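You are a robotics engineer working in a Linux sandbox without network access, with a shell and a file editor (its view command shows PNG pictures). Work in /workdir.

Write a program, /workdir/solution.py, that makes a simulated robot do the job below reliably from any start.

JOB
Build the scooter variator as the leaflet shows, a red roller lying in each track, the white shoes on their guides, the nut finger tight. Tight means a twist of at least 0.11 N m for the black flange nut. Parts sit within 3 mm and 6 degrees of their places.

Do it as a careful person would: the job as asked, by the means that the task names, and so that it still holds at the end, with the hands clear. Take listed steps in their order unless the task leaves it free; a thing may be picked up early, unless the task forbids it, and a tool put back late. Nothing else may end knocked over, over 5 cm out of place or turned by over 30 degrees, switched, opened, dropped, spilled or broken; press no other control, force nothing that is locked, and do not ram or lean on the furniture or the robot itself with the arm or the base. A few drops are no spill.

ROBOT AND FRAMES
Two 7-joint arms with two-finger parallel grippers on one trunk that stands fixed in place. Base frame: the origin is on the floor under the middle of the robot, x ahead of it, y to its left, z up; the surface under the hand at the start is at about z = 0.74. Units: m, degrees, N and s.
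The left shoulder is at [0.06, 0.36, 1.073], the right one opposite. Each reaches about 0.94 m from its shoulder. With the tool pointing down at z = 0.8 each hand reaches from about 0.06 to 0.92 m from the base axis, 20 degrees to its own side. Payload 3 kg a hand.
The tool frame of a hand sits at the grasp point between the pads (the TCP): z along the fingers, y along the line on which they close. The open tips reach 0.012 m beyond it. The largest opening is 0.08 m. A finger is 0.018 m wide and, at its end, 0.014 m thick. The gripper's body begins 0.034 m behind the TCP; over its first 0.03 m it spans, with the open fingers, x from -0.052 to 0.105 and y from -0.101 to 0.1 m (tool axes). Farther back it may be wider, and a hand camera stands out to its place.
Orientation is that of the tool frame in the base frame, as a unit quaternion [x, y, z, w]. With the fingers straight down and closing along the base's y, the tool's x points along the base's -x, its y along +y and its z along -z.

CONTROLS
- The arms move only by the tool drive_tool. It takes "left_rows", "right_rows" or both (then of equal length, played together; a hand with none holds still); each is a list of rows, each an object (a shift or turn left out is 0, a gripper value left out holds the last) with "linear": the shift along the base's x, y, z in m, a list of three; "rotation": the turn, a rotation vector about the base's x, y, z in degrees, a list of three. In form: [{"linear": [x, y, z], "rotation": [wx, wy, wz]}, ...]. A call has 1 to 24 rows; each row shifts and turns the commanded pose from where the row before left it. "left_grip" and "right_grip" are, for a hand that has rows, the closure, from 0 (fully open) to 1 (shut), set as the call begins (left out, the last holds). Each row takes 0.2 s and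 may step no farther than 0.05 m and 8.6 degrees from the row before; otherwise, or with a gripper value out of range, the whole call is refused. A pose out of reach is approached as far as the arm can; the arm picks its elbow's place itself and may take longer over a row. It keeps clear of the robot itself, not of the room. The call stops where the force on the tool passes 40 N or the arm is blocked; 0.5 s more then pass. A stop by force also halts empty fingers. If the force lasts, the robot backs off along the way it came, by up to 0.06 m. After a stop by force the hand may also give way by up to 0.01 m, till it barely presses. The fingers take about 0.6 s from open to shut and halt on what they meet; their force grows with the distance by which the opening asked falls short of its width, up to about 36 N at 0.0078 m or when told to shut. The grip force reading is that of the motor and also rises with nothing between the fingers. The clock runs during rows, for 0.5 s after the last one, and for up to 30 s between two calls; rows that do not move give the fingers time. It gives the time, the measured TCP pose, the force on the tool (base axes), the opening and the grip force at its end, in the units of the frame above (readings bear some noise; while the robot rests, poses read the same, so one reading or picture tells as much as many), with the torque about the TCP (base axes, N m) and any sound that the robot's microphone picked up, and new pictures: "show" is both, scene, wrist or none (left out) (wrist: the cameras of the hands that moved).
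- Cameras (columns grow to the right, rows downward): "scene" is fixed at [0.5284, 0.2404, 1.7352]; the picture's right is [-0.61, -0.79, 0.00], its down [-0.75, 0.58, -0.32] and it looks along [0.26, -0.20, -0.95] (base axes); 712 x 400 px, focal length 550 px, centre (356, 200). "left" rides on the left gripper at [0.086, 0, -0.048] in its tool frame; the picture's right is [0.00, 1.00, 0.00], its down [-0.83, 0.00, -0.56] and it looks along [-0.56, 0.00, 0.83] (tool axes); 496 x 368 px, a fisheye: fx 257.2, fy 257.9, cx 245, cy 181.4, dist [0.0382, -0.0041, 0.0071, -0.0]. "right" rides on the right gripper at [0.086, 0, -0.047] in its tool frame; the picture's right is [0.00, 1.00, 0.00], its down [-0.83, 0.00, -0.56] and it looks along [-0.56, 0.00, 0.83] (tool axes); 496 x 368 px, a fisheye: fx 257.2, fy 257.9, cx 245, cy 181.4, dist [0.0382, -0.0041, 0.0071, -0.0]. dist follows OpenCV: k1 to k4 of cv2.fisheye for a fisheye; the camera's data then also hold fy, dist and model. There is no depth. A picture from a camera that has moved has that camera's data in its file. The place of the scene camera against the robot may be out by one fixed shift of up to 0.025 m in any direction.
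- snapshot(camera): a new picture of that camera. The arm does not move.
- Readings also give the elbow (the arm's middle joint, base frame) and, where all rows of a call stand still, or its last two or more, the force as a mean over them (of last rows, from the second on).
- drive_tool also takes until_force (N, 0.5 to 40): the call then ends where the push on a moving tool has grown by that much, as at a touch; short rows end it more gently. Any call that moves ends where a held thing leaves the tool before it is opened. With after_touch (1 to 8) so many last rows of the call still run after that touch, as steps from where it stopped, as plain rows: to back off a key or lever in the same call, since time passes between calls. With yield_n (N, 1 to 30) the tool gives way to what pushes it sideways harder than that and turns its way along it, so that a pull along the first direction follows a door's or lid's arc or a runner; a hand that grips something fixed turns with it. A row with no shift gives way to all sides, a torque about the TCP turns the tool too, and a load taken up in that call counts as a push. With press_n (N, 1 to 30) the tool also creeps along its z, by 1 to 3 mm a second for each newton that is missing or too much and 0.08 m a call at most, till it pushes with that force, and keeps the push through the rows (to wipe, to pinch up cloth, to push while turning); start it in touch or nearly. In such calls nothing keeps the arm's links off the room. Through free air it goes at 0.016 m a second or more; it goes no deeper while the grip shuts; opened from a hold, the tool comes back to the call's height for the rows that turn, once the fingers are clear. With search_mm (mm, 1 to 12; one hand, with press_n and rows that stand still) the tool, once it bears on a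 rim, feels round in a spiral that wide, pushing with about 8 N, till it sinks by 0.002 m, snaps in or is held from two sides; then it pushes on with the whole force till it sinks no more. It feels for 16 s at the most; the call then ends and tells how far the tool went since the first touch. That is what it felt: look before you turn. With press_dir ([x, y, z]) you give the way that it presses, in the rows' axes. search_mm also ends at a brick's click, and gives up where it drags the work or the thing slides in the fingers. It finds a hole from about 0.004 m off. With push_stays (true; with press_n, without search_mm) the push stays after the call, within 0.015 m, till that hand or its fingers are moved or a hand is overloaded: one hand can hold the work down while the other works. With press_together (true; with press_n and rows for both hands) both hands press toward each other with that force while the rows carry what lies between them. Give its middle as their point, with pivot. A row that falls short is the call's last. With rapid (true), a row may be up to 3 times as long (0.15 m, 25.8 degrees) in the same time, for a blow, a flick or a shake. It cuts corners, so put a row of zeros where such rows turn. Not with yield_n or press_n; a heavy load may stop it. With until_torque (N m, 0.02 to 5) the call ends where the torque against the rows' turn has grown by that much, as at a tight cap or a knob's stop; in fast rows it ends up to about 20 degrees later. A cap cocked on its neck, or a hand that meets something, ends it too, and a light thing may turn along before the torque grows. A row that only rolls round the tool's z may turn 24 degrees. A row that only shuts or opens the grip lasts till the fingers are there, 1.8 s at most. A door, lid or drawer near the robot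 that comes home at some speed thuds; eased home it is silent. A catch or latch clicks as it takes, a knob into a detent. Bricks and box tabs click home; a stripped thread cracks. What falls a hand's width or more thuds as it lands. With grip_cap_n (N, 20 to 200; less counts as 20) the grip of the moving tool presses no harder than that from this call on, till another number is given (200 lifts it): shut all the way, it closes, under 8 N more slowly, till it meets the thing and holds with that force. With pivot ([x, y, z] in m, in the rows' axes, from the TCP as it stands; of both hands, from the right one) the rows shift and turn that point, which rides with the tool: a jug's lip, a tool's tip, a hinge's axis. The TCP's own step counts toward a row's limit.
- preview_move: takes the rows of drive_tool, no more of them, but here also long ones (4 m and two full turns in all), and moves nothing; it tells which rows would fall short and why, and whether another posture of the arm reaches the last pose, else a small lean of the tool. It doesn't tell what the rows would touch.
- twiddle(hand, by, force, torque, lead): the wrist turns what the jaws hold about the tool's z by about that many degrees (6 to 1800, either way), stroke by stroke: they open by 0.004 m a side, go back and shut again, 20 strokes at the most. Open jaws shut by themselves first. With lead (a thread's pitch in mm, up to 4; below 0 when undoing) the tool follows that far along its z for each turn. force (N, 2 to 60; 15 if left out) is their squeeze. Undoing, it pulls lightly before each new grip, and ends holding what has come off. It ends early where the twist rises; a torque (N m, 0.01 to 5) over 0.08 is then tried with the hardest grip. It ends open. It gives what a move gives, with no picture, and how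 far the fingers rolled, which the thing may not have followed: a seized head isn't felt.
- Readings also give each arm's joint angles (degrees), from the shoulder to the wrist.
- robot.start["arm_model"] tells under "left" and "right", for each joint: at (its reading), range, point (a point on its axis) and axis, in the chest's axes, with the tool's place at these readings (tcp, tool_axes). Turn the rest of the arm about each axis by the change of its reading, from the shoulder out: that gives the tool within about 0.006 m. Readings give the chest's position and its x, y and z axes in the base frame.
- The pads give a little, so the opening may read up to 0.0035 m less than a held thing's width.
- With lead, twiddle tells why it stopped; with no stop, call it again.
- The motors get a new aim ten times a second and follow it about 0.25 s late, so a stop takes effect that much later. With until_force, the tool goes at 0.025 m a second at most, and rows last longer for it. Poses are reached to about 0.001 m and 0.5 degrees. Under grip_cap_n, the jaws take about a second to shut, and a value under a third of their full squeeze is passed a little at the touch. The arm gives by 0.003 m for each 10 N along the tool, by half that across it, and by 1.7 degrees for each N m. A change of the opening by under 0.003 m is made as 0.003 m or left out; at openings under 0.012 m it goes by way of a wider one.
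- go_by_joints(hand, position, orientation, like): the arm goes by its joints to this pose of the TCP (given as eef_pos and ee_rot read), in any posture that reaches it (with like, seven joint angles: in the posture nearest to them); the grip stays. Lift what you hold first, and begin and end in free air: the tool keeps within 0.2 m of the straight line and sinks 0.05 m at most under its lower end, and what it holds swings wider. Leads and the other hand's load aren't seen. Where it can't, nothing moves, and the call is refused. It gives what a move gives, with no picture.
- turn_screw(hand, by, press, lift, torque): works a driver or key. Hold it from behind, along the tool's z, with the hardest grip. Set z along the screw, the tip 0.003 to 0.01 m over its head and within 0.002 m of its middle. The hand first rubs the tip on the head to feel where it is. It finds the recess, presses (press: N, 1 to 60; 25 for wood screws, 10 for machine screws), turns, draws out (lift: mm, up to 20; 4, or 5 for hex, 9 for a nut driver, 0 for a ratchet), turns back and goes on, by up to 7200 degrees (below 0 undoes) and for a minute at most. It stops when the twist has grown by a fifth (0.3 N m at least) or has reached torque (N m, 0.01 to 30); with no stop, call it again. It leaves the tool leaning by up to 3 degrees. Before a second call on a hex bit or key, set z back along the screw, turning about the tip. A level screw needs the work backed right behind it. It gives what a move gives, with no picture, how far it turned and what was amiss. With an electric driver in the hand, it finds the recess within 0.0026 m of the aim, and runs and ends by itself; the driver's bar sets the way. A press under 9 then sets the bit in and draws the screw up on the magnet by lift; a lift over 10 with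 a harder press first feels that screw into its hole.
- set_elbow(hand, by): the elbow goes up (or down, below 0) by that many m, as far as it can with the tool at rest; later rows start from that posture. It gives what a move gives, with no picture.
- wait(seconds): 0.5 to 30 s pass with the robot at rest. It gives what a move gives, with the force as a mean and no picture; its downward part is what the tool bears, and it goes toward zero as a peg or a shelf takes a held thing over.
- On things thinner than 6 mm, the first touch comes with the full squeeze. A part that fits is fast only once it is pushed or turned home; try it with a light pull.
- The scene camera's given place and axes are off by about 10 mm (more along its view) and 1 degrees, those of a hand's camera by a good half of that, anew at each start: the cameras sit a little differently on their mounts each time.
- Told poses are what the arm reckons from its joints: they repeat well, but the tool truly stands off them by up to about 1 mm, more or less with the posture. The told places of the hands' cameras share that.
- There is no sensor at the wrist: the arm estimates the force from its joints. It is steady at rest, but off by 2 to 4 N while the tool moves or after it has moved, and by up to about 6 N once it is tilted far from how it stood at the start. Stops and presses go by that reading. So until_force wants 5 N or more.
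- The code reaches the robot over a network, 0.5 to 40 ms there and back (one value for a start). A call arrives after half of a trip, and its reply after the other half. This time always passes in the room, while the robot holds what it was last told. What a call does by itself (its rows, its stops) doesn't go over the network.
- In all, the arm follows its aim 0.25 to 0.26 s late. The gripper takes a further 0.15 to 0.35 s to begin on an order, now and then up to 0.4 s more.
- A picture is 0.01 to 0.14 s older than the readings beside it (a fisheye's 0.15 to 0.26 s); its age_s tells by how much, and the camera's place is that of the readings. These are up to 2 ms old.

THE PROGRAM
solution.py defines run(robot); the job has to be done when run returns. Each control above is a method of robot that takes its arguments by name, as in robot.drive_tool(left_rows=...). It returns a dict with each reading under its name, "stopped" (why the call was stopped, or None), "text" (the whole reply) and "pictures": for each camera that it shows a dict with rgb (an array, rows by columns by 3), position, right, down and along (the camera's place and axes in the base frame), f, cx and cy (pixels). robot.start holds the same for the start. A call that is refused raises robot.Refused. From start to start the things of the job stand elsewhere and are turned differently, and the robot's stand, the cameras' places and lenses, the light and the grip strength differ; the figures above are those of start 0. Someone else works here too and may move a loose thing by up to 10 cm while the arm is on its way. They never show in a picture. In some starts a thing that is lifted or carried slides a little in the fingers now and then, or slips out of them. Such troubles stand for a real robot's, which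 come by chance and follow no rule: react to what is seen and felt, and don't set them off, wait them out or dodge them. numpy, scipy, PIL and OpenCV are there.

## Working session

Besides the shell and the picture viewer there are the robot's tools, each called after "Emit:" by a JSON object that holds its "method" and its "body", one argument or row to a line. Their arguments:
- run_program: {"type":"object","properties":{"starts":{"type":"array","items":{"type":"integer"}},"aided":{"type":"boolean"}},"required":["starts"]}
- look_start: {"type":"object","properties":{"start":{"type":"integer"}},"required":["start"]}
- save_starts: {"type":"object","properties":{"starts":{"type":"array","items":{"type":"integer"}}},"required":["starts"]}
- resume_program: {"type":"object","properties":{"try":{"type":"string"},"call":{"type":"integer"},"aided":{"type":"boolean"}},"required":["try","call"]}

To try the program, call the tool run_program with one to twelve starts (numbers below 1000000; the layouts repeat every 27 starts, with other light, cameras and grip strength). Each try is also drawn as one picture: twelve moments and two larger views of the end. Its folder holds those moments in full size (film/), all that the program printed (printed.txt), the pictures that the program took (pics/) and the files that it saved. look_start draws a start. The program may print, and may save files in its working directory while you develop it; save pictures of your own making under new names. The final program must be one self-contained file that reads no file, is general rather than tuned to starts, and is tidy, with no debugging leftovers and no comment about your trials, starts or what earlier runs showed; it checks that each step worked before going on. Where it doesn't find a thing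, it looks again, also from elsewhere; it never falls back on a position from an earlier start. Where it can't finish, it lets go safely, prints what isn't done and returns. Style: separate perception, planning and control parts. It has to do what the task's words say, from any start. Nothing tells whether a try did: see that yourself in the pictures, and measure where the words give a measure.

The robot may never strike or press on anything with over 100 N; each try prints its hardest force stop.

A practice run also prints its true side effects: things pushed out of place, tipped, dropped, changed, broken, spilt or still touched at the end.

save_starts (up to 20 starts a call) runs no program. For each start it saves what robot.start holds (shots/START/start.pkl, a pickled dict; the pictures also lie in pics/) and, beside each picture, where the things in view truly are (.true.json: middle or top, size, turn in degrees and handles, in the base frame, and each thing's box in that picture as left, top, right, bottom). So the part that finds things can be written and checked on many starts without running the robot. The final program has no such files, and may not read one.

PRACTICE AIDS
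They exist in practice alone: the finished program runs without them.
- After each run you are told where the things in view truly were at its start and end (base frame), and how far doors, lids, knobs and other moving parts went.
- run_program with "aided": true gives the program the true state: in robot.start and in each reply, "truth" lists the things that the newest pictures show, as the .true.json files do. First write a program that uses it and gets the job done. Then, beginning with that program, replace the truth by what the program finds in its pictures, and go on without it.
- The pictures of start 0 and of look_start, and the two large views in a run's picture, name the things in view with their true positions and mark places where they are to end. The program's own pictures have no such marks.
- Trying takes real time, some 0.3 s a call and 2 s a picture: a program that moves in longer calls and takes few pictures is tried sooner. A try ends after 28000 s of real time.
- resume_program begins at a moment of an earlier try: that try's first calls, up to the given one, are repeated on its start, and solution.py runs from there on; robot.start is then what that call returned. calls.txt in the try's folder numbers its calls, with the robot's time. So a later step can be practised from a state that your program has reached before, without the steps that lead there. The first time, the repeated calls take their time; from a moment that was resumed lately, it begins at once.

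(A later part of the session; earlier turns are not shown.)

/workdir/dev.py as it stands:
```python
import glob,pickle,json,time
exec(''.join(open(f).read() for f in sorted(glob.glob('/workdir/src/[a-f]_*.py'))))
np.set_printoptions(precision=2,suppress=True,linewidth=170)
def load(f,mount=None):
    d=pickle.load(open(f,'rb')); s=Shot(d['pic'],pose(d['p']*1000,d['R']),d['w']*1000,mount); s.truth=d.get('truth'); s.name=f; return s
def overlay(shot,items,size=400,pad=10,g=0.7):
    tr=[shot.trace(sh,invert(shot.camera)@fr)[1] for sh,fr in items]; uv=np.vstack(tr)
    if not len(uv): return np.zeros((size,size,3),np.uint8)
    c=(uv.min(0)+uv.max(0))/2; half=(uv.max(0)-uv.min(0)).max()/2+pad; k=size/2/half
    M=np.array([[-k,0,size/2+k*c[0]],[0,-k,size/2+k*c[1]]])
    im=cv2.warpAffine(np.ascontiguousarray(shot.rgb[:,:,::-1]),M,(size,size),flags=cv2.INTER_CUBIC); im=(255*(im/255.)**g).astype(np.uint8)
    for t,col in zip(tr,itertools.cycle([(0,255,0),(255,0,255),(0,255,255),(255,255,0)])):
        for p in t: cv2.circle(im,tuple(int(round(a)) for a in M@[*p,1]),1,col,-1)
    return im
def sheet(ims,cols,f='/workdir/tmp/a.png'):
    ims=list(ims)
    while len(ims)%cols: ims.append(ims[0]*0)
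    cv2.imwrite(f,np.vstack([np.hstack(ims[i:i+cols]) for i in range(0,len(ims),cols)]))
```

```bash
cd /workdir; ls; ls runs; wc -l src/*.py dev.py devlib.py; cat src/a_geometry.py src/b_models.py
```

```text
__pycache__
crop.py
dev.py
devlib.py
edge.py
fitfix.py
fitparts.py
geo.py
mont.py
pics
runs
shots
solution.py
src
start0
t1.py
t2.py
t3.py
t4.py
t5.py
tmp
002_start1
003_start0
004_start0
005_start0
006_start1
006_start10
006_start12
006_start2
006_start4
006_start6
  148 src/a_geometry.py
  155 src/b_models.py
  256 src/c_vision.py
   18 dev.py
   66 devlib.py
  643 total
"""Builds the scooter variator: sleeve, six rollers, ramp plate, three guide shoes, flange nut.

The right hand brings far parts within reach of the left hand, which does the assembly.
Lengths are in mm, angles in degrees, forces in N; a pose is a 4 x 4 matrix.
"""
import itertools

import cv2
import numpy as np
from numpy.lib.stride_tricks import sliding_window_view
from scipy.spatial.transform import Rotation

# ======================================================================================
# Geometry
# ======================================================================================

UP = np.array([0.0, 0.0, 1.0])


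def pose(position=(0, 0, 0), rotation=None):
    result = np.eye(4)
    result[:3, 3] = position
    if rotation is not None:
        result[:3, :3] = rotation
    return result


def turn(vector):
    """Rotation matrix of a rotation vector."""
    return cv2.Rodrigues(np.radians(np.asarray(vector, float)))[0]


def turn_vector(rotation):
    return Rotation.from_matrix(rotation[:3, :3]).as_rotvec(degrees=True)


def spin(yaw):
    return turn([0, 0, yaw])


def heading(yaw):
    return spin(yaw)[:, 0]


def bearing(vector):
    return np.degrees(np.arctan2(vector[1], vector[0]))


def wrap(angle, period=360):
    return (angle + period / 2) % period - period / 2


def angle_between(a, b):
    return np.degrees(np.arctan2(np.linalg.norm(np.cross(a, b)), np.dot(a, b)))


def turn_onto(a, b):
    """The shortest rotation that takes direction a to direction b."""
    axis = np.cross(a, b)
    return turn(axis / (np.linalg.norm(axis) + 1e-12) * angle_between(a, b))


def invert(frame):
    return pose(-frame[:3, 3] @ frame[:3, :3], frame[:3, :3].T)


def apply(frame, points):
    return np.asarray(points, float) @ frame[:3, :3].T + frame[:3, 3]


def shifted(frame, offset):
    return pose(frame[:3, 3] + offset, frame[:3, :3])


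def nudged(frame, step):
    """The frame shifted by step[:3] and turned about its own origin by step[3:], in outer axes."""
    return pose(frame[:3, 3] + step[:3], turn(step[3:6]) @ frame[:3, :3])


def gap(a, b):
    """Level distance between two points."""
    return float(np.hypot(a[0] - b[0], a[1] - b[1]))


class Shape:
    """A rigid body: points along its edges, and the boxes and tubes that hide what lies behind."""

    def __init__(self):
        self.points = np.zeros((0, 3))
        self.tangents = np.zeros((0, 3))
        self.boxes, self.tubes, self.outlines = [], [], []

    def add(self, points, tangents):
        self.points = np.vstack([self.points, points])
        self.tangents = np.vstack([self.tangents, tangents])

    def line(self, start, end, count, yaw=0):
        start, end = spin(yaw) @ start, spin(yaw) @ end
        along = (np.arange(count)[:, None] + 1) / (count + 1)
        self.add(start + (end - start) * along, np.tile((end - start) / np.linalg.norm(end - start), (count, 1)))

    def loop(self, corners, z, count):
        for a, b in zip(corners, corners[1:] + corners[:1]):
            self.line((*a, z), (*b, z), count)

    def arc(self, radius, z, count, first=0, last=360):
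        a = np.radians(first + (last - first) * (np.arange(count) + 0.5) / count)
        self.add(np.c_[radius * np.cos(a), radius * np.sin(a), np.full(count, z)],
                 np.c_[-np.sin(a), np.cos(a), np.zeros(count)])

    def box(self, a, b, yaw=0):
        self.boxes.append((np.minimum(a, b), np.maximum(a, b), spin(yaw)))

    def tube(self, inner, outer, bottom, top, outline=0):
        self.tubes.append((inner, outer, bottom, top))
        if outline:
            self.outlines.append((outer, np.linspace(bottom, top, outline + 2)[1:-1]))

    def edges(self, eye):
        """Edge points and their tangents, with the outlines of round sides as seen from eye."""
        points, tangents = [self.points], [self.tangents]
        for radius, heights in self.outlines:
            spread = np.degrees(np.arccos(min(1.0, radius / (gap(eye, (0, 0)) + 1e-9))))
            for side in (-1, 1):
                points.append(radius * heading(bearing(eye) + side * spread) + heights[:, None] * UP)
                tangents.append(np.tile(UP, (len(heights), 1)))
        return np.vstack(points), np.vstack(tangents)

    def hides(self, points, eye, skin=0.25):
        rays = eye - points + 1e-7
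        rays /= np.linalg.norm(rays, axis=1, keepdims=True)
        hidden = np.zeros(len(points), bool)
        for low, high, axes in self.boxes:
            origin, ray = points @ axes, rays @ axes + 1e-12
            a, b = (low - origin) / ray, (high - origin) / ray
            hidden |= np.maximum(a, b).min(1) - np.maximum(np.minimum(a, b).max(1), 0) > skin
        level = (rays[:, :2] ** 2).sum(1)
        closest = -(points[:, :2] * rays[:, :2]).sum(1) / level
        for inner, outer, bottom, top in self.tubes:
            a, b = (bottom - points[:, 2]) / rays[:, 2], (top - points[:, 2]) / rays[:, 2]
            enter, leave = np.maximum(np.minimum(a, b), 0), np.maximum(a, b)
            inside = []
            for radius in (outer - 0.02, inner):
                half = np.sqrt(np.maximum(closest ** 2 - ((points[:, :2] ** 2).sum(1) - radius ** 2) / level, 0))
                inside.append(np.maximum(np.minimum(closest + half, leave) - np.maximum(closest - half, enter), 0))
            hidden |= inside[0] - inside[1] > skin
        return hidden


# ======================================================================================
# Models of the fixture, the parts and the fingers
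# ======================================================================================

TRACKS = (30, 90, 150, 210, 270, 330)
GUIDES = (0, 120, 240)
BASE_HALF, BASE_TOP = 69.9, 10.0
RIM_TOP, GUIDE_TOP, SHAFT_TOP = 48.9, 65.8, 82.0
FINGER_TIP = 12.0


def base_shape():
    shape = Shape()
    corners = [(BASE_HALF * a, BASE_HALF * b) for a, b in ((1, 1), (-1, 1), (-1, -1), (1, -1))]
    shape.loop(corners, BASE_TOP, 16)
    shape.loop(corners, 0.5, 16)
    shape.box((-BASE_HALF, -BASE_HALF, 0), (BASE_HALF, BASE_HALF, BASE_TOP))
    shape.tube(47.55, 51.45, 20, RIM_TOP)
    shape.tube(0, 52, 15, 25)
    shape.arc(51.45, RIM_TOP, 70)
    shape.arc(47.55, RIM_TOP, 70)
    shape.tube(0, 7.5, 20, SHAFT_TOP - 3)
    return shape


def pulley_shape():
    shape = Shape()
    shape.tube(47.55, 51.45, 20, RIM_TOP)
    shape.arc(51.45, RIM_TOP, 70)
    shape.arc(47.55, RIM_TOP, 70)
    shape.tube(12.9, 16.9, 20, 45.1)
    shape.arc(16.9, 45.1, 30)
    shape.arc(12.9, 45.1, 30)
    shape.tube(0, 7.5, 43, 62, outline=4)
    shape.tube(0, 5.9, 62, SHAFT_TOP, outline=6)
    shape.arc(5.7, SHAFT_TOP, 12)
    for yaw, side in itertools.product(TRACKS, (-1, 1)):
        for y in (8.8, 10.6):
            shape.line((18, side * y, 41.7), (46, side * y, 41.7), 5, yaw)
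        shape.box((15, side * 8.8, 20), (46, side * 10.6, 41.7), yaw)
    for yaw in GUIDES:
        shape.box((40, -2, 20), (51, 2, GUIDE_TOP), yaw)
        for y in (-2, 2):
            shape.line((40, y, GUIDE_TOP), (51, y, GUIDE_TOP), 4, yaw)
            for x in (40, 51):
                shape.line((x, y, RIM_TOP), (x, y, GUIDE_TOP), 5, yaw)
    return shape


def sleeve_shape():
    shape = Shape()
    shape.tube(8, 12, 0, 42, outline=7)
    shape.arc(11.8, 41.8, 30)
    shape.arc(8.1, 42, 24)
    shape.arc(11.8, 0.2, 18)
    shape.arc(8.1, 0, 18)
    return shape


def roller_shape():
    shape = Shape()
    shape.tube(0, 9, -7, 7, outline=7)
    for z in (-7, 7):
        shape.arc(8.8, z, 26)
        shape.arc(5.5, z, 10)
    return shape


def plate_shape():
    shape = Shape()
    for yaw in GUIDES:
        for z in (0, 3):
            shape.arc(46, z, 22, yaw + 9, yaw + 111)
            shape.line((34.1, -6.3, z), (34.1, 6.3, z), 5, yaw)
            for y in (-6.3, 6.3):
                shape.line((34.1, y, z), (45.5, y, z), 5, yaw)
        for y in (-1, 1):
            shape.box((30, 6.3 * y, 0), (44, 14 * y, 3), yaw)
        for k in range(7):
            shape.box((20, -6.3, 0), (45.5, 6.3, 3), yaw + 18 + 14 * k)
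    shape.tube(7.8, 34.1, 0, 3)
    shape.tube(7.8, 11.9, 3, 15, outline=4)
    shape.arc(11.9, 15, 20)
    shape.arc(7.8, 15, 20)
    shape.arc(11.9, 3, 20)
    return shape


def shoe_shape():
    shape = Shape()
    shape.loop([(8, 9), (-8, 9), (-8, -9), (8, -9), (8, -2.4), (-0.6, -2.4), (-0.6, 2.4), (8, 2.4)], 17.8, 5)
    for y in (-1, 1):
        shape.box((-8, 2.4 * y, 6.7), (8, 9 * y, 17.8))
        shape.box((-5.5, 2.4 * y, 0), (8, 5.7 * y, 6.7))
        shape.line((8, 2.4 * y, 0), (8, 2.4 * y, 17.8), 6)
        shape.line((-8, 9 * y, 6.7), (8, 9 * y, 6.7), 5)
        shape.line((-5.5, 5.7 * y, 0), (8, 5.7 * y, 0), 3)
        for x in (-8, 8):
            shape.line((x, 9 * y, 6.7), (x, 9 * y, 17.8), 4)
        for x in (-5.5, 8):
            shape.line((x, 5.7 * y, 0), (x, 5.7 * y, 6.7), 2)
    shape.line((-8, -9, 6.7), (-8, 9, 6.7), 5)
    shape.line((-5.5, -5.7, 0), (-5.5, 5.7, 0), 3)
    shape.box((-8, -9, 6.7), (-0.6, 9, 17.8))
    shape.box((-5.5, -5.7, 0), (-0.6, 5.7, 6.7))
    return shape


def nut_shape():
    """The corners of the hexagon lie on the x axis, so that two flats face along y."""
    shape = Shape()
    corners = [tuple(9.76 * heading(yaw)[:2]) for yaw in range(0, 360, 60)]
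    shape.loop(corners, 12.9, 5)
    shape.loop(corners, 1.8, 3)
    for corner in corners:
        shape.line((*corner, 1.8), (*corner, 12.9), 3)
    for yaw in (0, 60, 120):
        shape.box((-4.88, -8.45, 1), (4.88, 8.45, 12.9), yaw)
    shape.tube(0, 11.9, 0, 1.8)
    shape.arc(6.2, 12.9, 20)
    shape.arc(11.9, 1.8, 20)
    shape.arc(11.9, 0, 24)
    shape.arc(6.2, 0, 16)
    return shape


PAD = dict(a=8.75, zt=11.8, zb=-4.5, zf=-3.7, yt=9.8, yb=10.3, yc=8.2, yd=8.2, ot=14.7, ob=15.2)


def pad_shape(opening, d=PAD):
    """The edges of both finger pads that the hand's own camera sees, in the tool frame."""
    shape = Shape()
    for side in (-1, 1):
        def corner(x, y, z):
            return x, side * (opening / 2 + y), z
        shape.line(corner(d['a'], 1, d['zt']), corner(d['a'], d['yt'], d['zt']), 7)
        shape.line(corner(d['a'], d['yt'], d['zt']), corner(d['a'], d['yb'], d['zb']), 10)
        shape.line(corner(d['a'], d['yc'], d['zb']), corner(-d['a'], d['yd'], d['zb']), 6)
        shape.line(corner(-d['a'], 1, d['zf']), corner(-d['a'], 9, d['zf']), 6)
        shape.line(corner(d['a'], d['ot'], d['zt']), corner(d['a'], d['ob'], d['zb']), 6)
    return shape


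def finger_shape(opening):
    """Boxes that enclose both fingers, in the tool frame."""
    shape = Shape()
    for side in (-1, 1):
        for x, inner, outer, back, front in ((9.5, -0.4, 16, -6, 12.8), (10.5, 7, 24, -16, -5), (12, 12, 31, -45, -14)):
            shape.box((-x, side * (opening / 2 + inner), back), (x, side * (opening / 2 + outer), front))
    return shape


BASE, PULLEY = base_shape(), pulley_shape()
```

```bash
cd /workdir; cat src/c_vision.py; cat dev.py; cat devlib.py
```

```text
# ======================================================================================
# Perception: cameras and the fitting of shapes to pictures
# ======================================================================================


class Picture:
    """One picture with its lens. 'told' is the camera pose that the robot reports."""

    def __init__(self, data):
        self.rgb = np.ascontiguousarray(data["rgb"])
        self.image = cv2.GaussianBlur(self.rgb.astype(np.float32), (0, 0), 0.6)
        self.focal = np.array([data["f"], data.get("fy", data["f"])], float)
        self.centre = np.array([data["cx"], data["cy"]], float)
        self.dist = np.array(data["dist"], float) if data.get("model") == "fisheye" else None
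        axes = np.array([data["right"], data["down"], data["along"]], float).T
        self.told = pose(np.array(data["position"]) * 1000, Rotation.from_matrix(axes).as_matrix())
        self._field = None

    def _stretch(self, angle):
        return 1 + sum(k * angle ** (2 * i + 2) for i, k in enumerate(self.dist))

    def project(self, points):
        """Pixels of points given in the camera frame."""
        if self.dist is None:
            scale = 1 / np.maximum(points[..., 2], 1e-6)
        else:
            radius = np.hypot(points[..., 0], points[..., 1]) + 1e-9
            angle = np.arctan2(radius, points[..., 2])
            scale = angle * self._stretch(np.minimum(angle, 1.4)) / radius
        return points[..., :2] * scale[..., None] * self.focal + self.centre

    def rays(self, pixels):
        """Directions, in the camera frame, of pixels."""
        flat = (np.asarray(pixels, float) - self.centre) / self.focal
        radius = np.linalg.norm(flat, axis=-1, keepdims=True) + 1e-9
        angle = np.arctan(radius)
        if self.dist is not None:
            for _ in range(8):
                angle = radius / self._stretch(angle)
        return np.concatenate([flat / radius * np.sin(angle), np.cos(angle)], -1)

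    def inside(self, pixels, margin=5):
        return np.all((pixels > margin) & (pixels < np.array(self.rgb.shape[1::-1]) - 1 - margin), -1)

    def from_above(self, camera, centre, half, step):
        """The picture laid onto the level plane through centre, and each cell's place."""
        ticks = np.arange(-half, half + step, step)
        places = np.stack([*np.meshgrid(centre[0] + ticks, centre[1] + ticks, indexing="ij"),
                           np.full((len(ticks),) * 2, centre[2])], -1)
        pixels = self.project(apply(invert(camera), places)).astype(np.float32)
        return cv2.remap(self.image, pixels[..., 0], pixels[..., 1], cv2.INTER_LINEAR), places

    def edge_field(self):
        """Per pixel, the edge direction as a doubled angle; length 1 on a clear edge, 0 off it."""
        if self._field is None:
            image = cv2.GaussianBlur(np.sqrt(self.image + 6) * 20, (0, 0), 0.6)
            gx, gy = (cv2.Sobel(image, cv2.CV_32F, *order, scale=1 / 8) for order in ((1, 0), (0, 1)))
            xx, yy, xy = (cv2.GaussianBlur(a.mean(-1), (0, 0), 0.6) for a in (gx * gx, gy * gy, gx * gy))
            floor = 4 + 2 * np.median(xx + yy)
            self._field = np.stack([xx - yy, 2 * xy], -1) / (xx + yy + floor)[..., None]
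        return self._field

    def nearest_edges(self, pixels, normals, reach):
        """Offset along each normal to the likeliest edge within reach, and how far to trust it."""
        steps = np.arange(-reach - 1.5, reach + 1.51, 0.5)
        across = normals[:, ::-1] * [-1, 1]
        profile = 0
        for side in (-1, 0, 1):
            grid = ((pixels + side * across)[:, None] + steps[:, None] * normals[:, None]).astype(np.float32)
            profile += cv2.remap(self.image, grid[..., 0], grid[..., 1], cv2.INTER_CUBIC,
                                 borderMode=cv2.BORDER_REPLICATE) / 3
        slope = np.sqrt(((profile[:, 2:] - profile[:, :-2]) ** 2).mean(-1))
        before, here, after, steps = slope[:, :-2], slope[:, 1:-1], slope[:, 2:], steps[2:-2]
        merit = ((here >= before) & (here > after)) * np.sqrt(here) * np.exp(-0.5 * (steps / (0.6 * reach)) ** 2)
        best = np.arange(len(pixels)), merit.argmax(1)
        bend = np.minimum(before[best] - 2 * here[best] + after[best], -1e-6)
        trust = (merit[best] > 0) * np.clip((here[best] - 2) / 6, 0, 1)
        return (trust > 0) * (steps[best[1]] + 0.25 * (before[best] - after[best]) / bend), trust


class Shot(Picture):
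    """A hand camera's picture, with the hand's pose and opening and the camera's place on it."""

    def __init__(self, data, hand, opening, mount=None):
        super().__init__(data)
        self.hand, self.opening = hand, opening
        self.mount = invert(hand) @ self.told if mount is None else mount
        self.blockers = [(finger_shape(opening), hand)]

    @property
    def camera(self):
        return self.hand @ self.mount

    def pixels(self, points):
        return self.project(apply(invert(self.camera), points))

    def on_plane(self, pixels, origin, normal=UP):
        eye, rays = self.camera[:3, 3], self.rays(pixels) @ self.camera[:3, :3].T
        return eye + rays * (((origin - eye) @ normal) / (rays @ normal))[..., None]

    def sees(self, points):
        """Which of these points lie in the picture with nothing known in front of them."""
        clear = self.inside(self.pixels(points))
        for shape, frame in self.blockers:
            back = invert(frame)
            clear &= ~shape.hides(apply(back, points), apply(back, self.camera[:3, 3]))
        return clear

    def trace(self, shape, local):
        """The visible edge points of a shape posed in the camera frame, their pixels and normals."""
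        eye = invert(local)[:3, 3]
        points, tangents = shape.edges(eye)
        keep = ~shape.hides(points, eye)
        if shape.boxes or shape.tubes:
            keep &= self.sees(apply(self.camera @ local, points))
        points, tangents = points[keep], tangents[keep]
        pixels = self.project(apply(local, points))
        along = self.project(apply(local, points + tangents)) - pixels
        return points, pixels, along[:, ::-1] * [-1, 1] / (np.linalg.norm(along, axis=1, keepdims=True) + 1e-9)

    def match(self, shape, frame, span=0):
        """How well the shape's edges agree with the picture (0 to 1), at the best shift within
        span pixels, and that shift; None if too little of the shape is in view."""
        _, pixels, normals = self.trace(shape, invert(self.camera) @ frame)
        if len(pixels) < 0.2 * len(shape.points):
            return None, np.zeros(2)
        field = cv2.copyMakeBorder(self.edge_field(), span, span, span, span, cv2.BORDER_CONSTANT)
        columns, rows = np.rint(np.clip(pixels, 0, np.array(self.rgb.shape[1::-1]) - 1)).astype(int).T
        windows = sliding_window_view(field, (2 * span + 1, 2 * span + 1), axis=(0, 1))[rows, columns]
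        doubled = np.c_[normals[:, 0] ** 2 - normals[:, 1] ** 2, 2 * normals[:, 0] * normals[:, 1]]
        scores = np.tensordot(doubled.astype(np.float32), windows, 2) / len(pixels)
        row, column = np.unravel_index(scores.argmax(), scores.shape)
        return float(scores.max()), np.array([column - span, row - span], float)


def align(sights, sigma, reaches, start=None):
    """Least-squares fit of shapes to the edges in pictures.

    sights holds (shot, shape, place), where place(x) is the shape's pose in the camera frame.
    x is drawn toward 0 by its prior spread sigma; reaches are the search widths, in pixels."""
    sigma = np.asarray(sigma, float)
    u = np.zeros(len(sigma)) if start is None else start / sigma
    for reach in reaches:
        slopes, misses, trusts = [np.zeros((0, len(u)))], [np.zeros(0)], [np.zeros(0)]
        for shot, shape, place in sights:
            points, pixels, normals = shot.trace(shape, place(u * sigma))
            if len(points) == 0:
                continue
            offsets, trust = shot.nearest_edges(pixels, normals, reach)
            moved = [shot.project(apply(place((u + step) * sigma), points)) for step in 1e-3 * np.eye(len(u))]
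            slopes.append(((np.array(moved) - pixels) * normals).sum(-1).T * 1e3)
            misses.append(offsets)
            trusts.append(trust)
        slope, miss, trust = np.vstack(slopes), np.concatenate(misses), np.concatenate(trusts)
        step = np.zeros(len(u))
        for k in range(12):
            weight = trust / (1 + ((slope @ step - miss) / max(0.6, 0.5 * reach * 0.8 ** k)) ** 2) ** 2
            step = np.linalg.solve(slope.T @ (slope * weight[:, None]) + np.eye(len(u)), slope.T @ (weight * miss) - u)
        u = u + step
    return u * sigma


def refine(shots, shape, frame, sigma, reaches=(3, 2, 1.5), axes=np.eye(4), prior=None):
    """The pose of a shape fitted to one or more shots; sigma is its freedom in the given axes,
    about the prior pose if there is one, else about the starting pose."""
    local, origin = invert(axes) @ frame, invert(axes) @ (frame if prior is None else prior)
    start = np.r_[local[:3, 3] - origin[:3, 3], turn_vector(local[:3, :3] @ origin[:3, :3].T)]
    sights = [(shot, shape, lambda x, view=invert(shot.camera) @ axes: view @ nudged(origin, x)) for shot in shots]
    return axes @ nudged(origin, align(sights, sigma, reaches, start))


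def scan(shot, shape, frames, span, anchor=(0, 0, 0), normal=UP):
    """Each pose slid within its plane to where it suits the shot best: (score, pose), best first."""
    found = []
    for frame in frames:
        score, shift = shot.match(shape, frame, span)
        if score is not None:
            point = apply(frame, anchor)
            found.append((score, shifted(frame, shot.on_plane(shot.pixels(point) + shift, point, normal) - point)))
    return sorted(found, key=lambda item: -item[0])


# ======================================================================================
# Perception: the fixture and the calibration of the hand cameras
# ======================================================================================


def is_blue(image):
    red, green, blue = np.moveaxis(image, -1, 0)
    return (blue > 1.45 * red + 6) & (blue > 1.1 * green)


def find_base(picture, camera, centre, half):
    """Rough pose of the blue base, found as a square of its size; None if there is none."""
    step = 2.0
    image, places = picture.from_above(camera, centre + BASE_TOP * UP, half, step)
    count, labels, stats, _ = cv2.connectedComponentsWithStats(
        cv2.morphologyEx(is_blue(image).astype(np.uint8), cv2.MORPH_CLOSE, np.ones((3, 3))))
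    for label in sorted(range(1, count), key=lambda k: -stats[k, cv2.CC_STAT_AREA])[:4]:
        middle, sides, yaw = cv2.minAreaRect(places[labels == label][:, :2].astype(np.float32))
        if max(abs(side - 2 * BASE_HALF) for side in sides) < 22:
            return pose((*middle, centre[2]), spin(wrap(yaw, 90)))
    return None


def mount_from_pads(shots):
    """The camera's place on the hand, as far as the fingers in its pictures tell it."""
    pads = [pad_shape(shot.opening) for shot in shots]
    nominal, best = shots[0].mount, (-1.0, None)
    for depth in np.arange(-12, 12.1, 2):
        guess = nominal @ pose((0, 0, depth))
        tip = apply(invert(guess), (8, 0, 4))
        shifts, scores = [], []
        for shot, shape in zip(shots, pads):
            score, shift = shot.match(shape, shot.camera @ invert(guess), 40)
            scores.append(score)
            shifts.append(shift)
        if np.mean(scores) > best[0]:
            seen = shots[0].rays(shots[0].project(tip) + np.median(shifts, 0)) * np.linalg.norm(tip)
            best = np.mean(scores), guess @ pose(tip - seen)
    sights = [(shot, shape, lambda x: invert(nudged(best[1], x))) for shot, shape in zip(shots, pads)]
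    return nudged(best[1], align(sights, [4, 4, 4, 0.5, 0.5, 0.5], (4, 3, 2, 1.5)))


def calibrate(shots, fixture):
    """The camera's place on the hand and the fixture's pose, from shots of the bare fixture.

    Each shot may stand a little off the pose that the arm reports for it."""
    mount = mount_from_pads(shots)
    for shot in shots:
        shot.mount = mount
    seen = [found[0][1] for found in (scan(shot, BASE, [fixture], 25, (0, 0, 25)) for shot in shots) if found]
    fixture = pose(np.median([frame[:3, 3] for frame in seen], 0), fixture[:3, :3])
    sigma = [3, 3, 3, 1, 1, 1] + [4, 4, 3, 0.15, 0.15, 3] + [0.25, 0.25, 0.25, 0.06, 0.06, 0.06] * len(shots)

    def fit(frames, reaches, start=None):
        sights = [(shot, pad_shape(shot.opening), lambda x: invert(nudged(mount, x))) for shot in shots]
        for (k, shot), (shape, frame) in itertools.product(enumerate(shots), frames):
            sights.append((shot, shape, lambda x, k=k, hand=shot.hand, frame=frame:
                           invert(nudged(hand, x[12 + 6 * k:]) @ nudged(mount, x)) @ nudged(fixture, x[6:]) @ frame))
        return align(sights, sigma, reaches, start)

    x = fit([(BASE, np.eye(4))], (7, 5, 3, 2))
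    for shot in shots:
        shot.mount = nudged(mount, x)
    turns = [pose(rotation=spin(yaw)) for yaw in range(-60, 60, 2)]
    on_base = max(turns, key=lambda t: sum(shot.match(PULLEY, nudged(fixture, x[6:]) @ t, 1)[0] or 0 for shot in shots))
    pulley = refine(shots, PULLEY, nudged(fixture, x[6:]) @ on_base, [0.01, 0.01, 0.01, 0.01, 0.01, 2])
    on_base = pose(rotation=spin(bearing((invert(nudged(fixture, x[6:])) @ pulley)[:3, 0])))
    x = fit([(BASE, np.eye(4)), (PULLEY, on_base)], (2, 1.5), x)
    mount, pulley = nudged(mount, x), nudged(fixture, x[6:]) @ on_base
    for shot in shots:
        shot.mount = mount
    return mount, pulley, float(np.mean([shot.match(PULLEY, pulley, 2)[0] or 0 for shot in shots]))

import glob,pickle,json,time
exec(''.join(open(f).read() for f in sorted(glob.glob('/workdir/src/[a-f]_*.py'))))
np.set_printoptions(precision=2,suppress=True,linewidth=170)
def load(f,mount=None):
    d=pickle.load(open(f,'rb')); s=Shot(d['pic'],pose(d['p']*1000,d['R']),d['w']*1000,mount); s.truth=d.get('truth'); s.name=f; return s
def overlay(shot,items,size=400,pad=10,g=0.7):
    tr=[shot.trace(sh,invert(shot.camera)@fr)[1] for sh,fr in items]; uv=np.vstack(tr)
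    if not len(uv): return np.zeros((size,size,3),np.uint8)
    c=(uv.min(0)+uv.max(0))/2; half=(uv.max(0)-uv.min(0)).max()/2+pad; k=size/2/half
    M=np.array([[-k,0,size/2+k*c[0]],[0,-k,size/2+k*c[1]]])
    im=cv2.warpAffine(np.ascontiguousarray(shot.rgb[:,:,::-1]),M,(size,size),flags=cv2.INTER_CUBIC); im=(255*(im/255.)**g).astype(np.uint8)
    for t,col in zip(tr,itertools.cycle([(0,255,0),(255,0,255),(0,255,255),(255,255,0)])):
        for p in t: cv2.circle(im,tuple(int(round(a)) for a in M@[*p,1]),1,col,-1)
    return im
def sheet(ims,cols,f='/workdir/tmp/a.png'):
    ims=list(ims)
    while len(ims)%cols: ims.append(ims[0]*0)
    cv2.imwrite(f,np.vstack([np.hstack(ims[i:i+cols]) for i in range(0,len(ims),cols)]))
import numpy as np, pickle, os
from scipy.spatial.transform import Rotation as Rot
DOWN = np.diag([-1.0, 1.0, -1.0])
_log=open('log.txt','a')
def log(*a): print(*a,file=_log,flush=True)
def Rz(a): return Rot.from_euler('z', a, degrees=True).as_matrix()
def orient(yaw, tilt=0, toward=0):
    return Rz(toward) @ Rot.from_euler('y', -tilt, degrees=True).as_matrix() @ Rz(yaw-toward) @ DOWN
def reach(side,p,R):
    v=np.array(p)-0.207*R[:,2]-np.array([0.06,0.36 if side=='left' else -0.36,1.073])
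    a=v@R[:,2]; b=np.linalg.norm(v-a*R[:,2])
    return np.hypot(a,b-0.088)
class Arm:
    def __init__(s, robot, side):
        s.robot, s.side, s.last = robot, side, robot.start
        s.o=np.zeros(3)
    @property
    def p(s): return np.array(s.last[s.side+'_eef_pos'])
    @property
    def R(s): return Rot.from_quat(s.last[s.side+'_ee_rot']).as_matrix()
    @property
    def yaw(s):
        z=s.R[:,2]; ax=np.cross(z,[0,0,-1.]); n=np.linalg.norm(ax)
        U=Rot.from_rotvec(ax/max(n,1e-9)*np.arcsin(min(n,1))).as_matrix()@s.R
        y=np.degrees(np.arctan2(-U[1,0],-U[0,0]))
        j=(s.last[s.side+'_joint angles'][6]-15)*(1 if s.side=='left' else -1)
        return y+360*np.round((j-y)/360)
    def rep(s,tag=''):
        l=s.last; g=lambda k:l[s.side+'_'+k]
        log(tag,s.side[0],s.p,'F',g('force'),'w',g('gripper_width'),g('gripper_force'),l['stopped'] or '',l['clock'],np.round(g('joint angles')).astype(int))
    def drive(s,rows,grip=None,**kw):
        if grip is not None: kw[s.side+'_grip']=grip
        s.last=s.robot.drive_tool(**{s.side+'_rows':rows},**kw); return s.last
    def move(s, p, yaw=None, tilt=0, toward=0, grip=None, step=0.04, fine=False, **kw):
        p=np.array(p,float)
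        R0=s.R; y0=s.yaw
        if yaw is None: R=R0; yaw=y0
        else: R=orient(yaw,tilt,toward)
        if reach(s.side,p,R)>0.716: log('UNREACHABLE',p,yaw,tilt,reach(s.side,p,R)); return False
        t0=Rot.from_matrix(R0@(Rz(y0)@DOWN).T).as_rotvec(); t1=Rot.from_matrix(R@(Rz(yaw)@DOWN).T).as_rotvec()
        d = p - s.p
        n = int(max(1, np.ceil(np.linalg.norm(d)/step), np.ceil((abs(yaw-y0)+np.degrees(np.linalg.norm(t1-t0)))/8)))
        Rs=[Rot.from_rotvec(t0+(t1-t0)*k/n).as_matrix()@Rz(y0+(yaw-y0)*k/n)@DOWN for k in range(n+1)]
        rows = [dict(linear=(d/n).tolist(), rotation=Rot.from_matrix(Rs[k+1]@Rs[k].T).as_rotvec(degrees=True).tolist()) for k in range(n)]
        while rows:
            s.drive(rows[:24],grip,**kw); rows = rows[24:]
            if s.last['stopped']: break
        if fine:
            for i in range(3):
                d=p-s.p; w=Rot.from_matrix(R@s.R.T).as_rotvec(degrees=True)
                if np.linalg.norm(d)<0.00025 and np.linalg.norm(w)<0.2: break
                s.drive([dict(linear=d.tolist(),rotation=w.tolist()),{'linear':[0,0,0]}])
        s.rep('mv err %s %.2f'%(np.round((s.p-p)*1e3,1),Rot.from_matrix(R@s.R.T).magnitude()*57.3))
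        return True
    def grip(s,g,n=4,**kw):
        s.drive([{'linear':[0,0,0]}]*n,g,**kw); s.rep('grip')
    def snap(s, name, cam=None):
        s.last=s.robot.wait(seconds=0.5)
        r = s.robot.snapshot(camera=cam or s.side)
        pickle.dump(dict(pic=r['pictures'][cam or s.side], p=s.p, R=s.R, w=s.last[s.side+'_gripper_width'],j=s.last[s.side+'_joint angles'], truth=r.get('truth')), open(name+'.pkl','wb'))
        return r
    def look(s, target, dist, yaw=0, tilt=0, toward=0, name='x', aim=(-0.56,0,0.83)):
        R = orient(yaw,tilt,toward)
        cam = np.array(target) - R @ np.array(aim) * dist
        if s.move(cam - R @ np.array([0.086,0,-0.048]), yaw,tilt,toward):
            return s.snap(name)
```

View /workdir/start0/pics/000_scene.png

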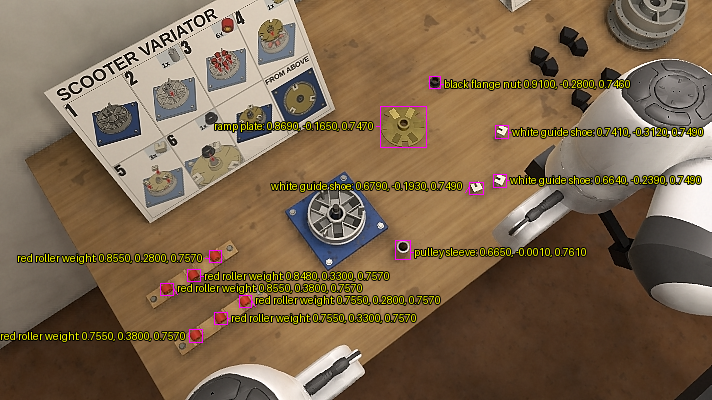

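```bash
cd /workdir; cat solution.py; cat mont.py; python - <<'E'
import pickle,json
d=pickle.load(open('runs/006_start1/SR1.pkl','rb'))
print(json.dumps(d['truth'])[:1500])
print({k:(v if k!='rgb' else v.shape) for k,v in d['pic'].items()})
E
python - <<'E'
import pickle,cv2,numpy as np
ims=[]
for s in (1,4):
    row=[]
    for n in ('SL0','SR0','SR1'):
        d=pickle.load(open(f'/workdir/runs/006_start{s}/{n}.pkl','rb'))
        row.append(d['pic']['rgb'][::-1,::-1,::-1][::-1,::-1])
    ims.append(np.hstack(row))
cv2.imwrite('/workdir/tmp/a.png',np.vstack(ims))
E
```

```text
import sys; sys.path.insert(0,'/workdir')
from devlib import *
def run(robot):
    L, R = Arm(robot,'left'), Arm(robot,'right')
    R.move([0.5,-0.4,1.02],0)
    L.move([0.7,0.1,0.95],0)
    for i,(p,y,t,tw,g) in enumerate([([0.775,0.062,0.86],80,0,0,0),([0.775,0.062,0.86],-10,0,0,0.4),([0.775,0.062,0.86],-100,0,0,0),([0.775,0.062,0.86],-190,0,0,0.75),([0.765,0.068,0.86],-200,30,-20,0.4)]):
        L.move(p,y,t,tw,grip=g); L.snap('L%d'%i)
    L.move([0.72,0.32,0.91],-180,30,0,grip=0); L.snap('SL0')
    L.move([0.62,0.2,0.91],-180,20,0); L.snap('SL1')
    L.move([0.66,0.18,0.80],-90,grip=1)
    L.move([0.66,0.18,0.758],-90); L.snap('Ltouch')
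    L.last=robot.wait(seconds=0.5); L.rep('TOUCH0')
    L.drive([{'linear':[0,0,-0.0006]}]*20,until_force=8); L.rep('TOUCH1')
    for k in range(3):
        L.last=robot.wait(seconds=0.5); L.rep('TOUCH2')
        L.drive([{'linear':[0,0,0.0012]}])
    L.move([0.66,0.18,0.85],-90,grip=0)
    L.move([0.5,0.42,1.0],0)
    R.move([0.66,-0.2,0.95],180,25,0); R.snap('SR0')
    R.move([0.75,-0.25,0.89],180,30,0); R.snap('SR1')
    R.move([0.72,-0.08,0.89],200,30,20); R.snap('SR2')
    for i,(p,y,t,g) in enumerate([([0.77,0.055,0.86],210,30,0),([0.76,0.05,0.87],160,17,0.4),([0.75,0.04,0.88],100,15,0.75),([0.75,0.04,0.88],10,13,0)]):
        R.move(p,y,t,30,grip=g); R.snap('R%d'%i)
    R.move([0.6,-0.2,1.0],0)
import sys,pickle,numpy as np,cv2
out,scale,cols=sys.argv[1],float(sys.argv[2]),int(sys.argv[3])
ims=[]
for f in sys.argv[4:]:
    im=pickle.load(open(f,'rb'))['pic']['rgb'][:,:,::-1] if f.endswith('pkl') else cv2.imread(f)
    im=cv2.resize(np.ascontiguousarray(im[::-1,::-1]),None,fx=scale,fy=scale,interpolation=cv2.INTER_CUBIC)
    cv2.putText(im,f.split('/')[-1],(5,im.shape[0]-8),0,0.5,(0,255,255),1)
    ims.append(im)
while len(ims)%cols: ims.append(ims[0]*0)
cv2.imwrite(out,np.vstack([np.hstack(ims[i:i+cols]) for i in range(0,len(ims),cols)]))
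[{"name": "pulley sleeve", "centre": [0.767, -0.12, 0.761], "size": [0.024, 0.024, 0.042], "yaw": -127.0, "tilt": 0, "foot_top_z": [0.74, 0.782]}, {"name": "ramp plate", "centre": [0.901, -0.122, 0.747], "size": [0.092, 0.092, 0.015], "yaw": -83.0, "tilt": 0, "foot_top_z": [0.74, 0.755]}, {"name": "red roller weight", "centre": [0.759, 0.351, 0.757], "size": [0.018, 0.014, 0.018], "yaw": 90.0, "tilt": 121, "foot_top_z": [0.745, 0.769]}, {"name": "red roller weight", "centre": [0.755, 0.33, 0.757], "size": [0.018, 0.014, 0.018], "yaw": -90.0, "tilt": 1, "foot_top_z": [0.748, 0.766]}, {"name": "red roller weight", "centre": [0.763, 0.304, 0.757], "size": [0.018, 0.014, 0.018], "yaw": -90.0, "tilt": 17, "foot_top_z": [0.746, 0.768]}, {"name": "red roller weight", "centre": [0.851, 0.38, 0.757], "size": [0.018, 0.014, 0.018], "yaw": -90.0, "tilt": 87, "foot_top_z": [0.748, 0.766]}, {"name": "red roller weight", "centre": [0.855, 0.33, 0.757], "size": [0.018, 0.014, 0.018], "yaw": -90.0, "tilt": 0, "foot_top_z": [0.748, 0.766]}, {"name": "red roller weight", "centre": [0.855, 0.28, 0.757], "size": [0.018, 0.014, 0.018], "yaw": -90.0, "tilt": 0, "foot_top_z": [0.748, 0.766]}, {"name": "white guide shoe", "centre": [0.691, -0.11, 0.749], "size": [0.016, 0.018, 0.018], "yaw": 5.0, "tilt": 0, "foot_top_z": [0.74, 0.758]}, {"name": "white guide shoe", "centre": [0.72, -0.23, 0.749], "size": [0.016, 0.018, 0.018], "yaw": 28.0, "tilt": 0, "foot_top_z": [0.74, 0.758]}, {"name": "white gui
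{'position': array([ 0.8008, -0.2499,  0.9733]), 'right': array([-3.0e-04, -1.0e+00, -3.9e-03]), 'down': array([-9.973e-01,  1.000e-04,  7.420e-02]), 'along': array([-0.0742,  0.0039, -0.9973]), 'f': 257.2, 'cx': 245.0, 'cy': 181.4, 'fy': 257.9, 'dist': array([ 0.0382, -0.0041,  0.0071, -0.    ]), 'model': 'fisheye', 'age_s': 0.227, 'rgb': (368, 496, 3)}
```

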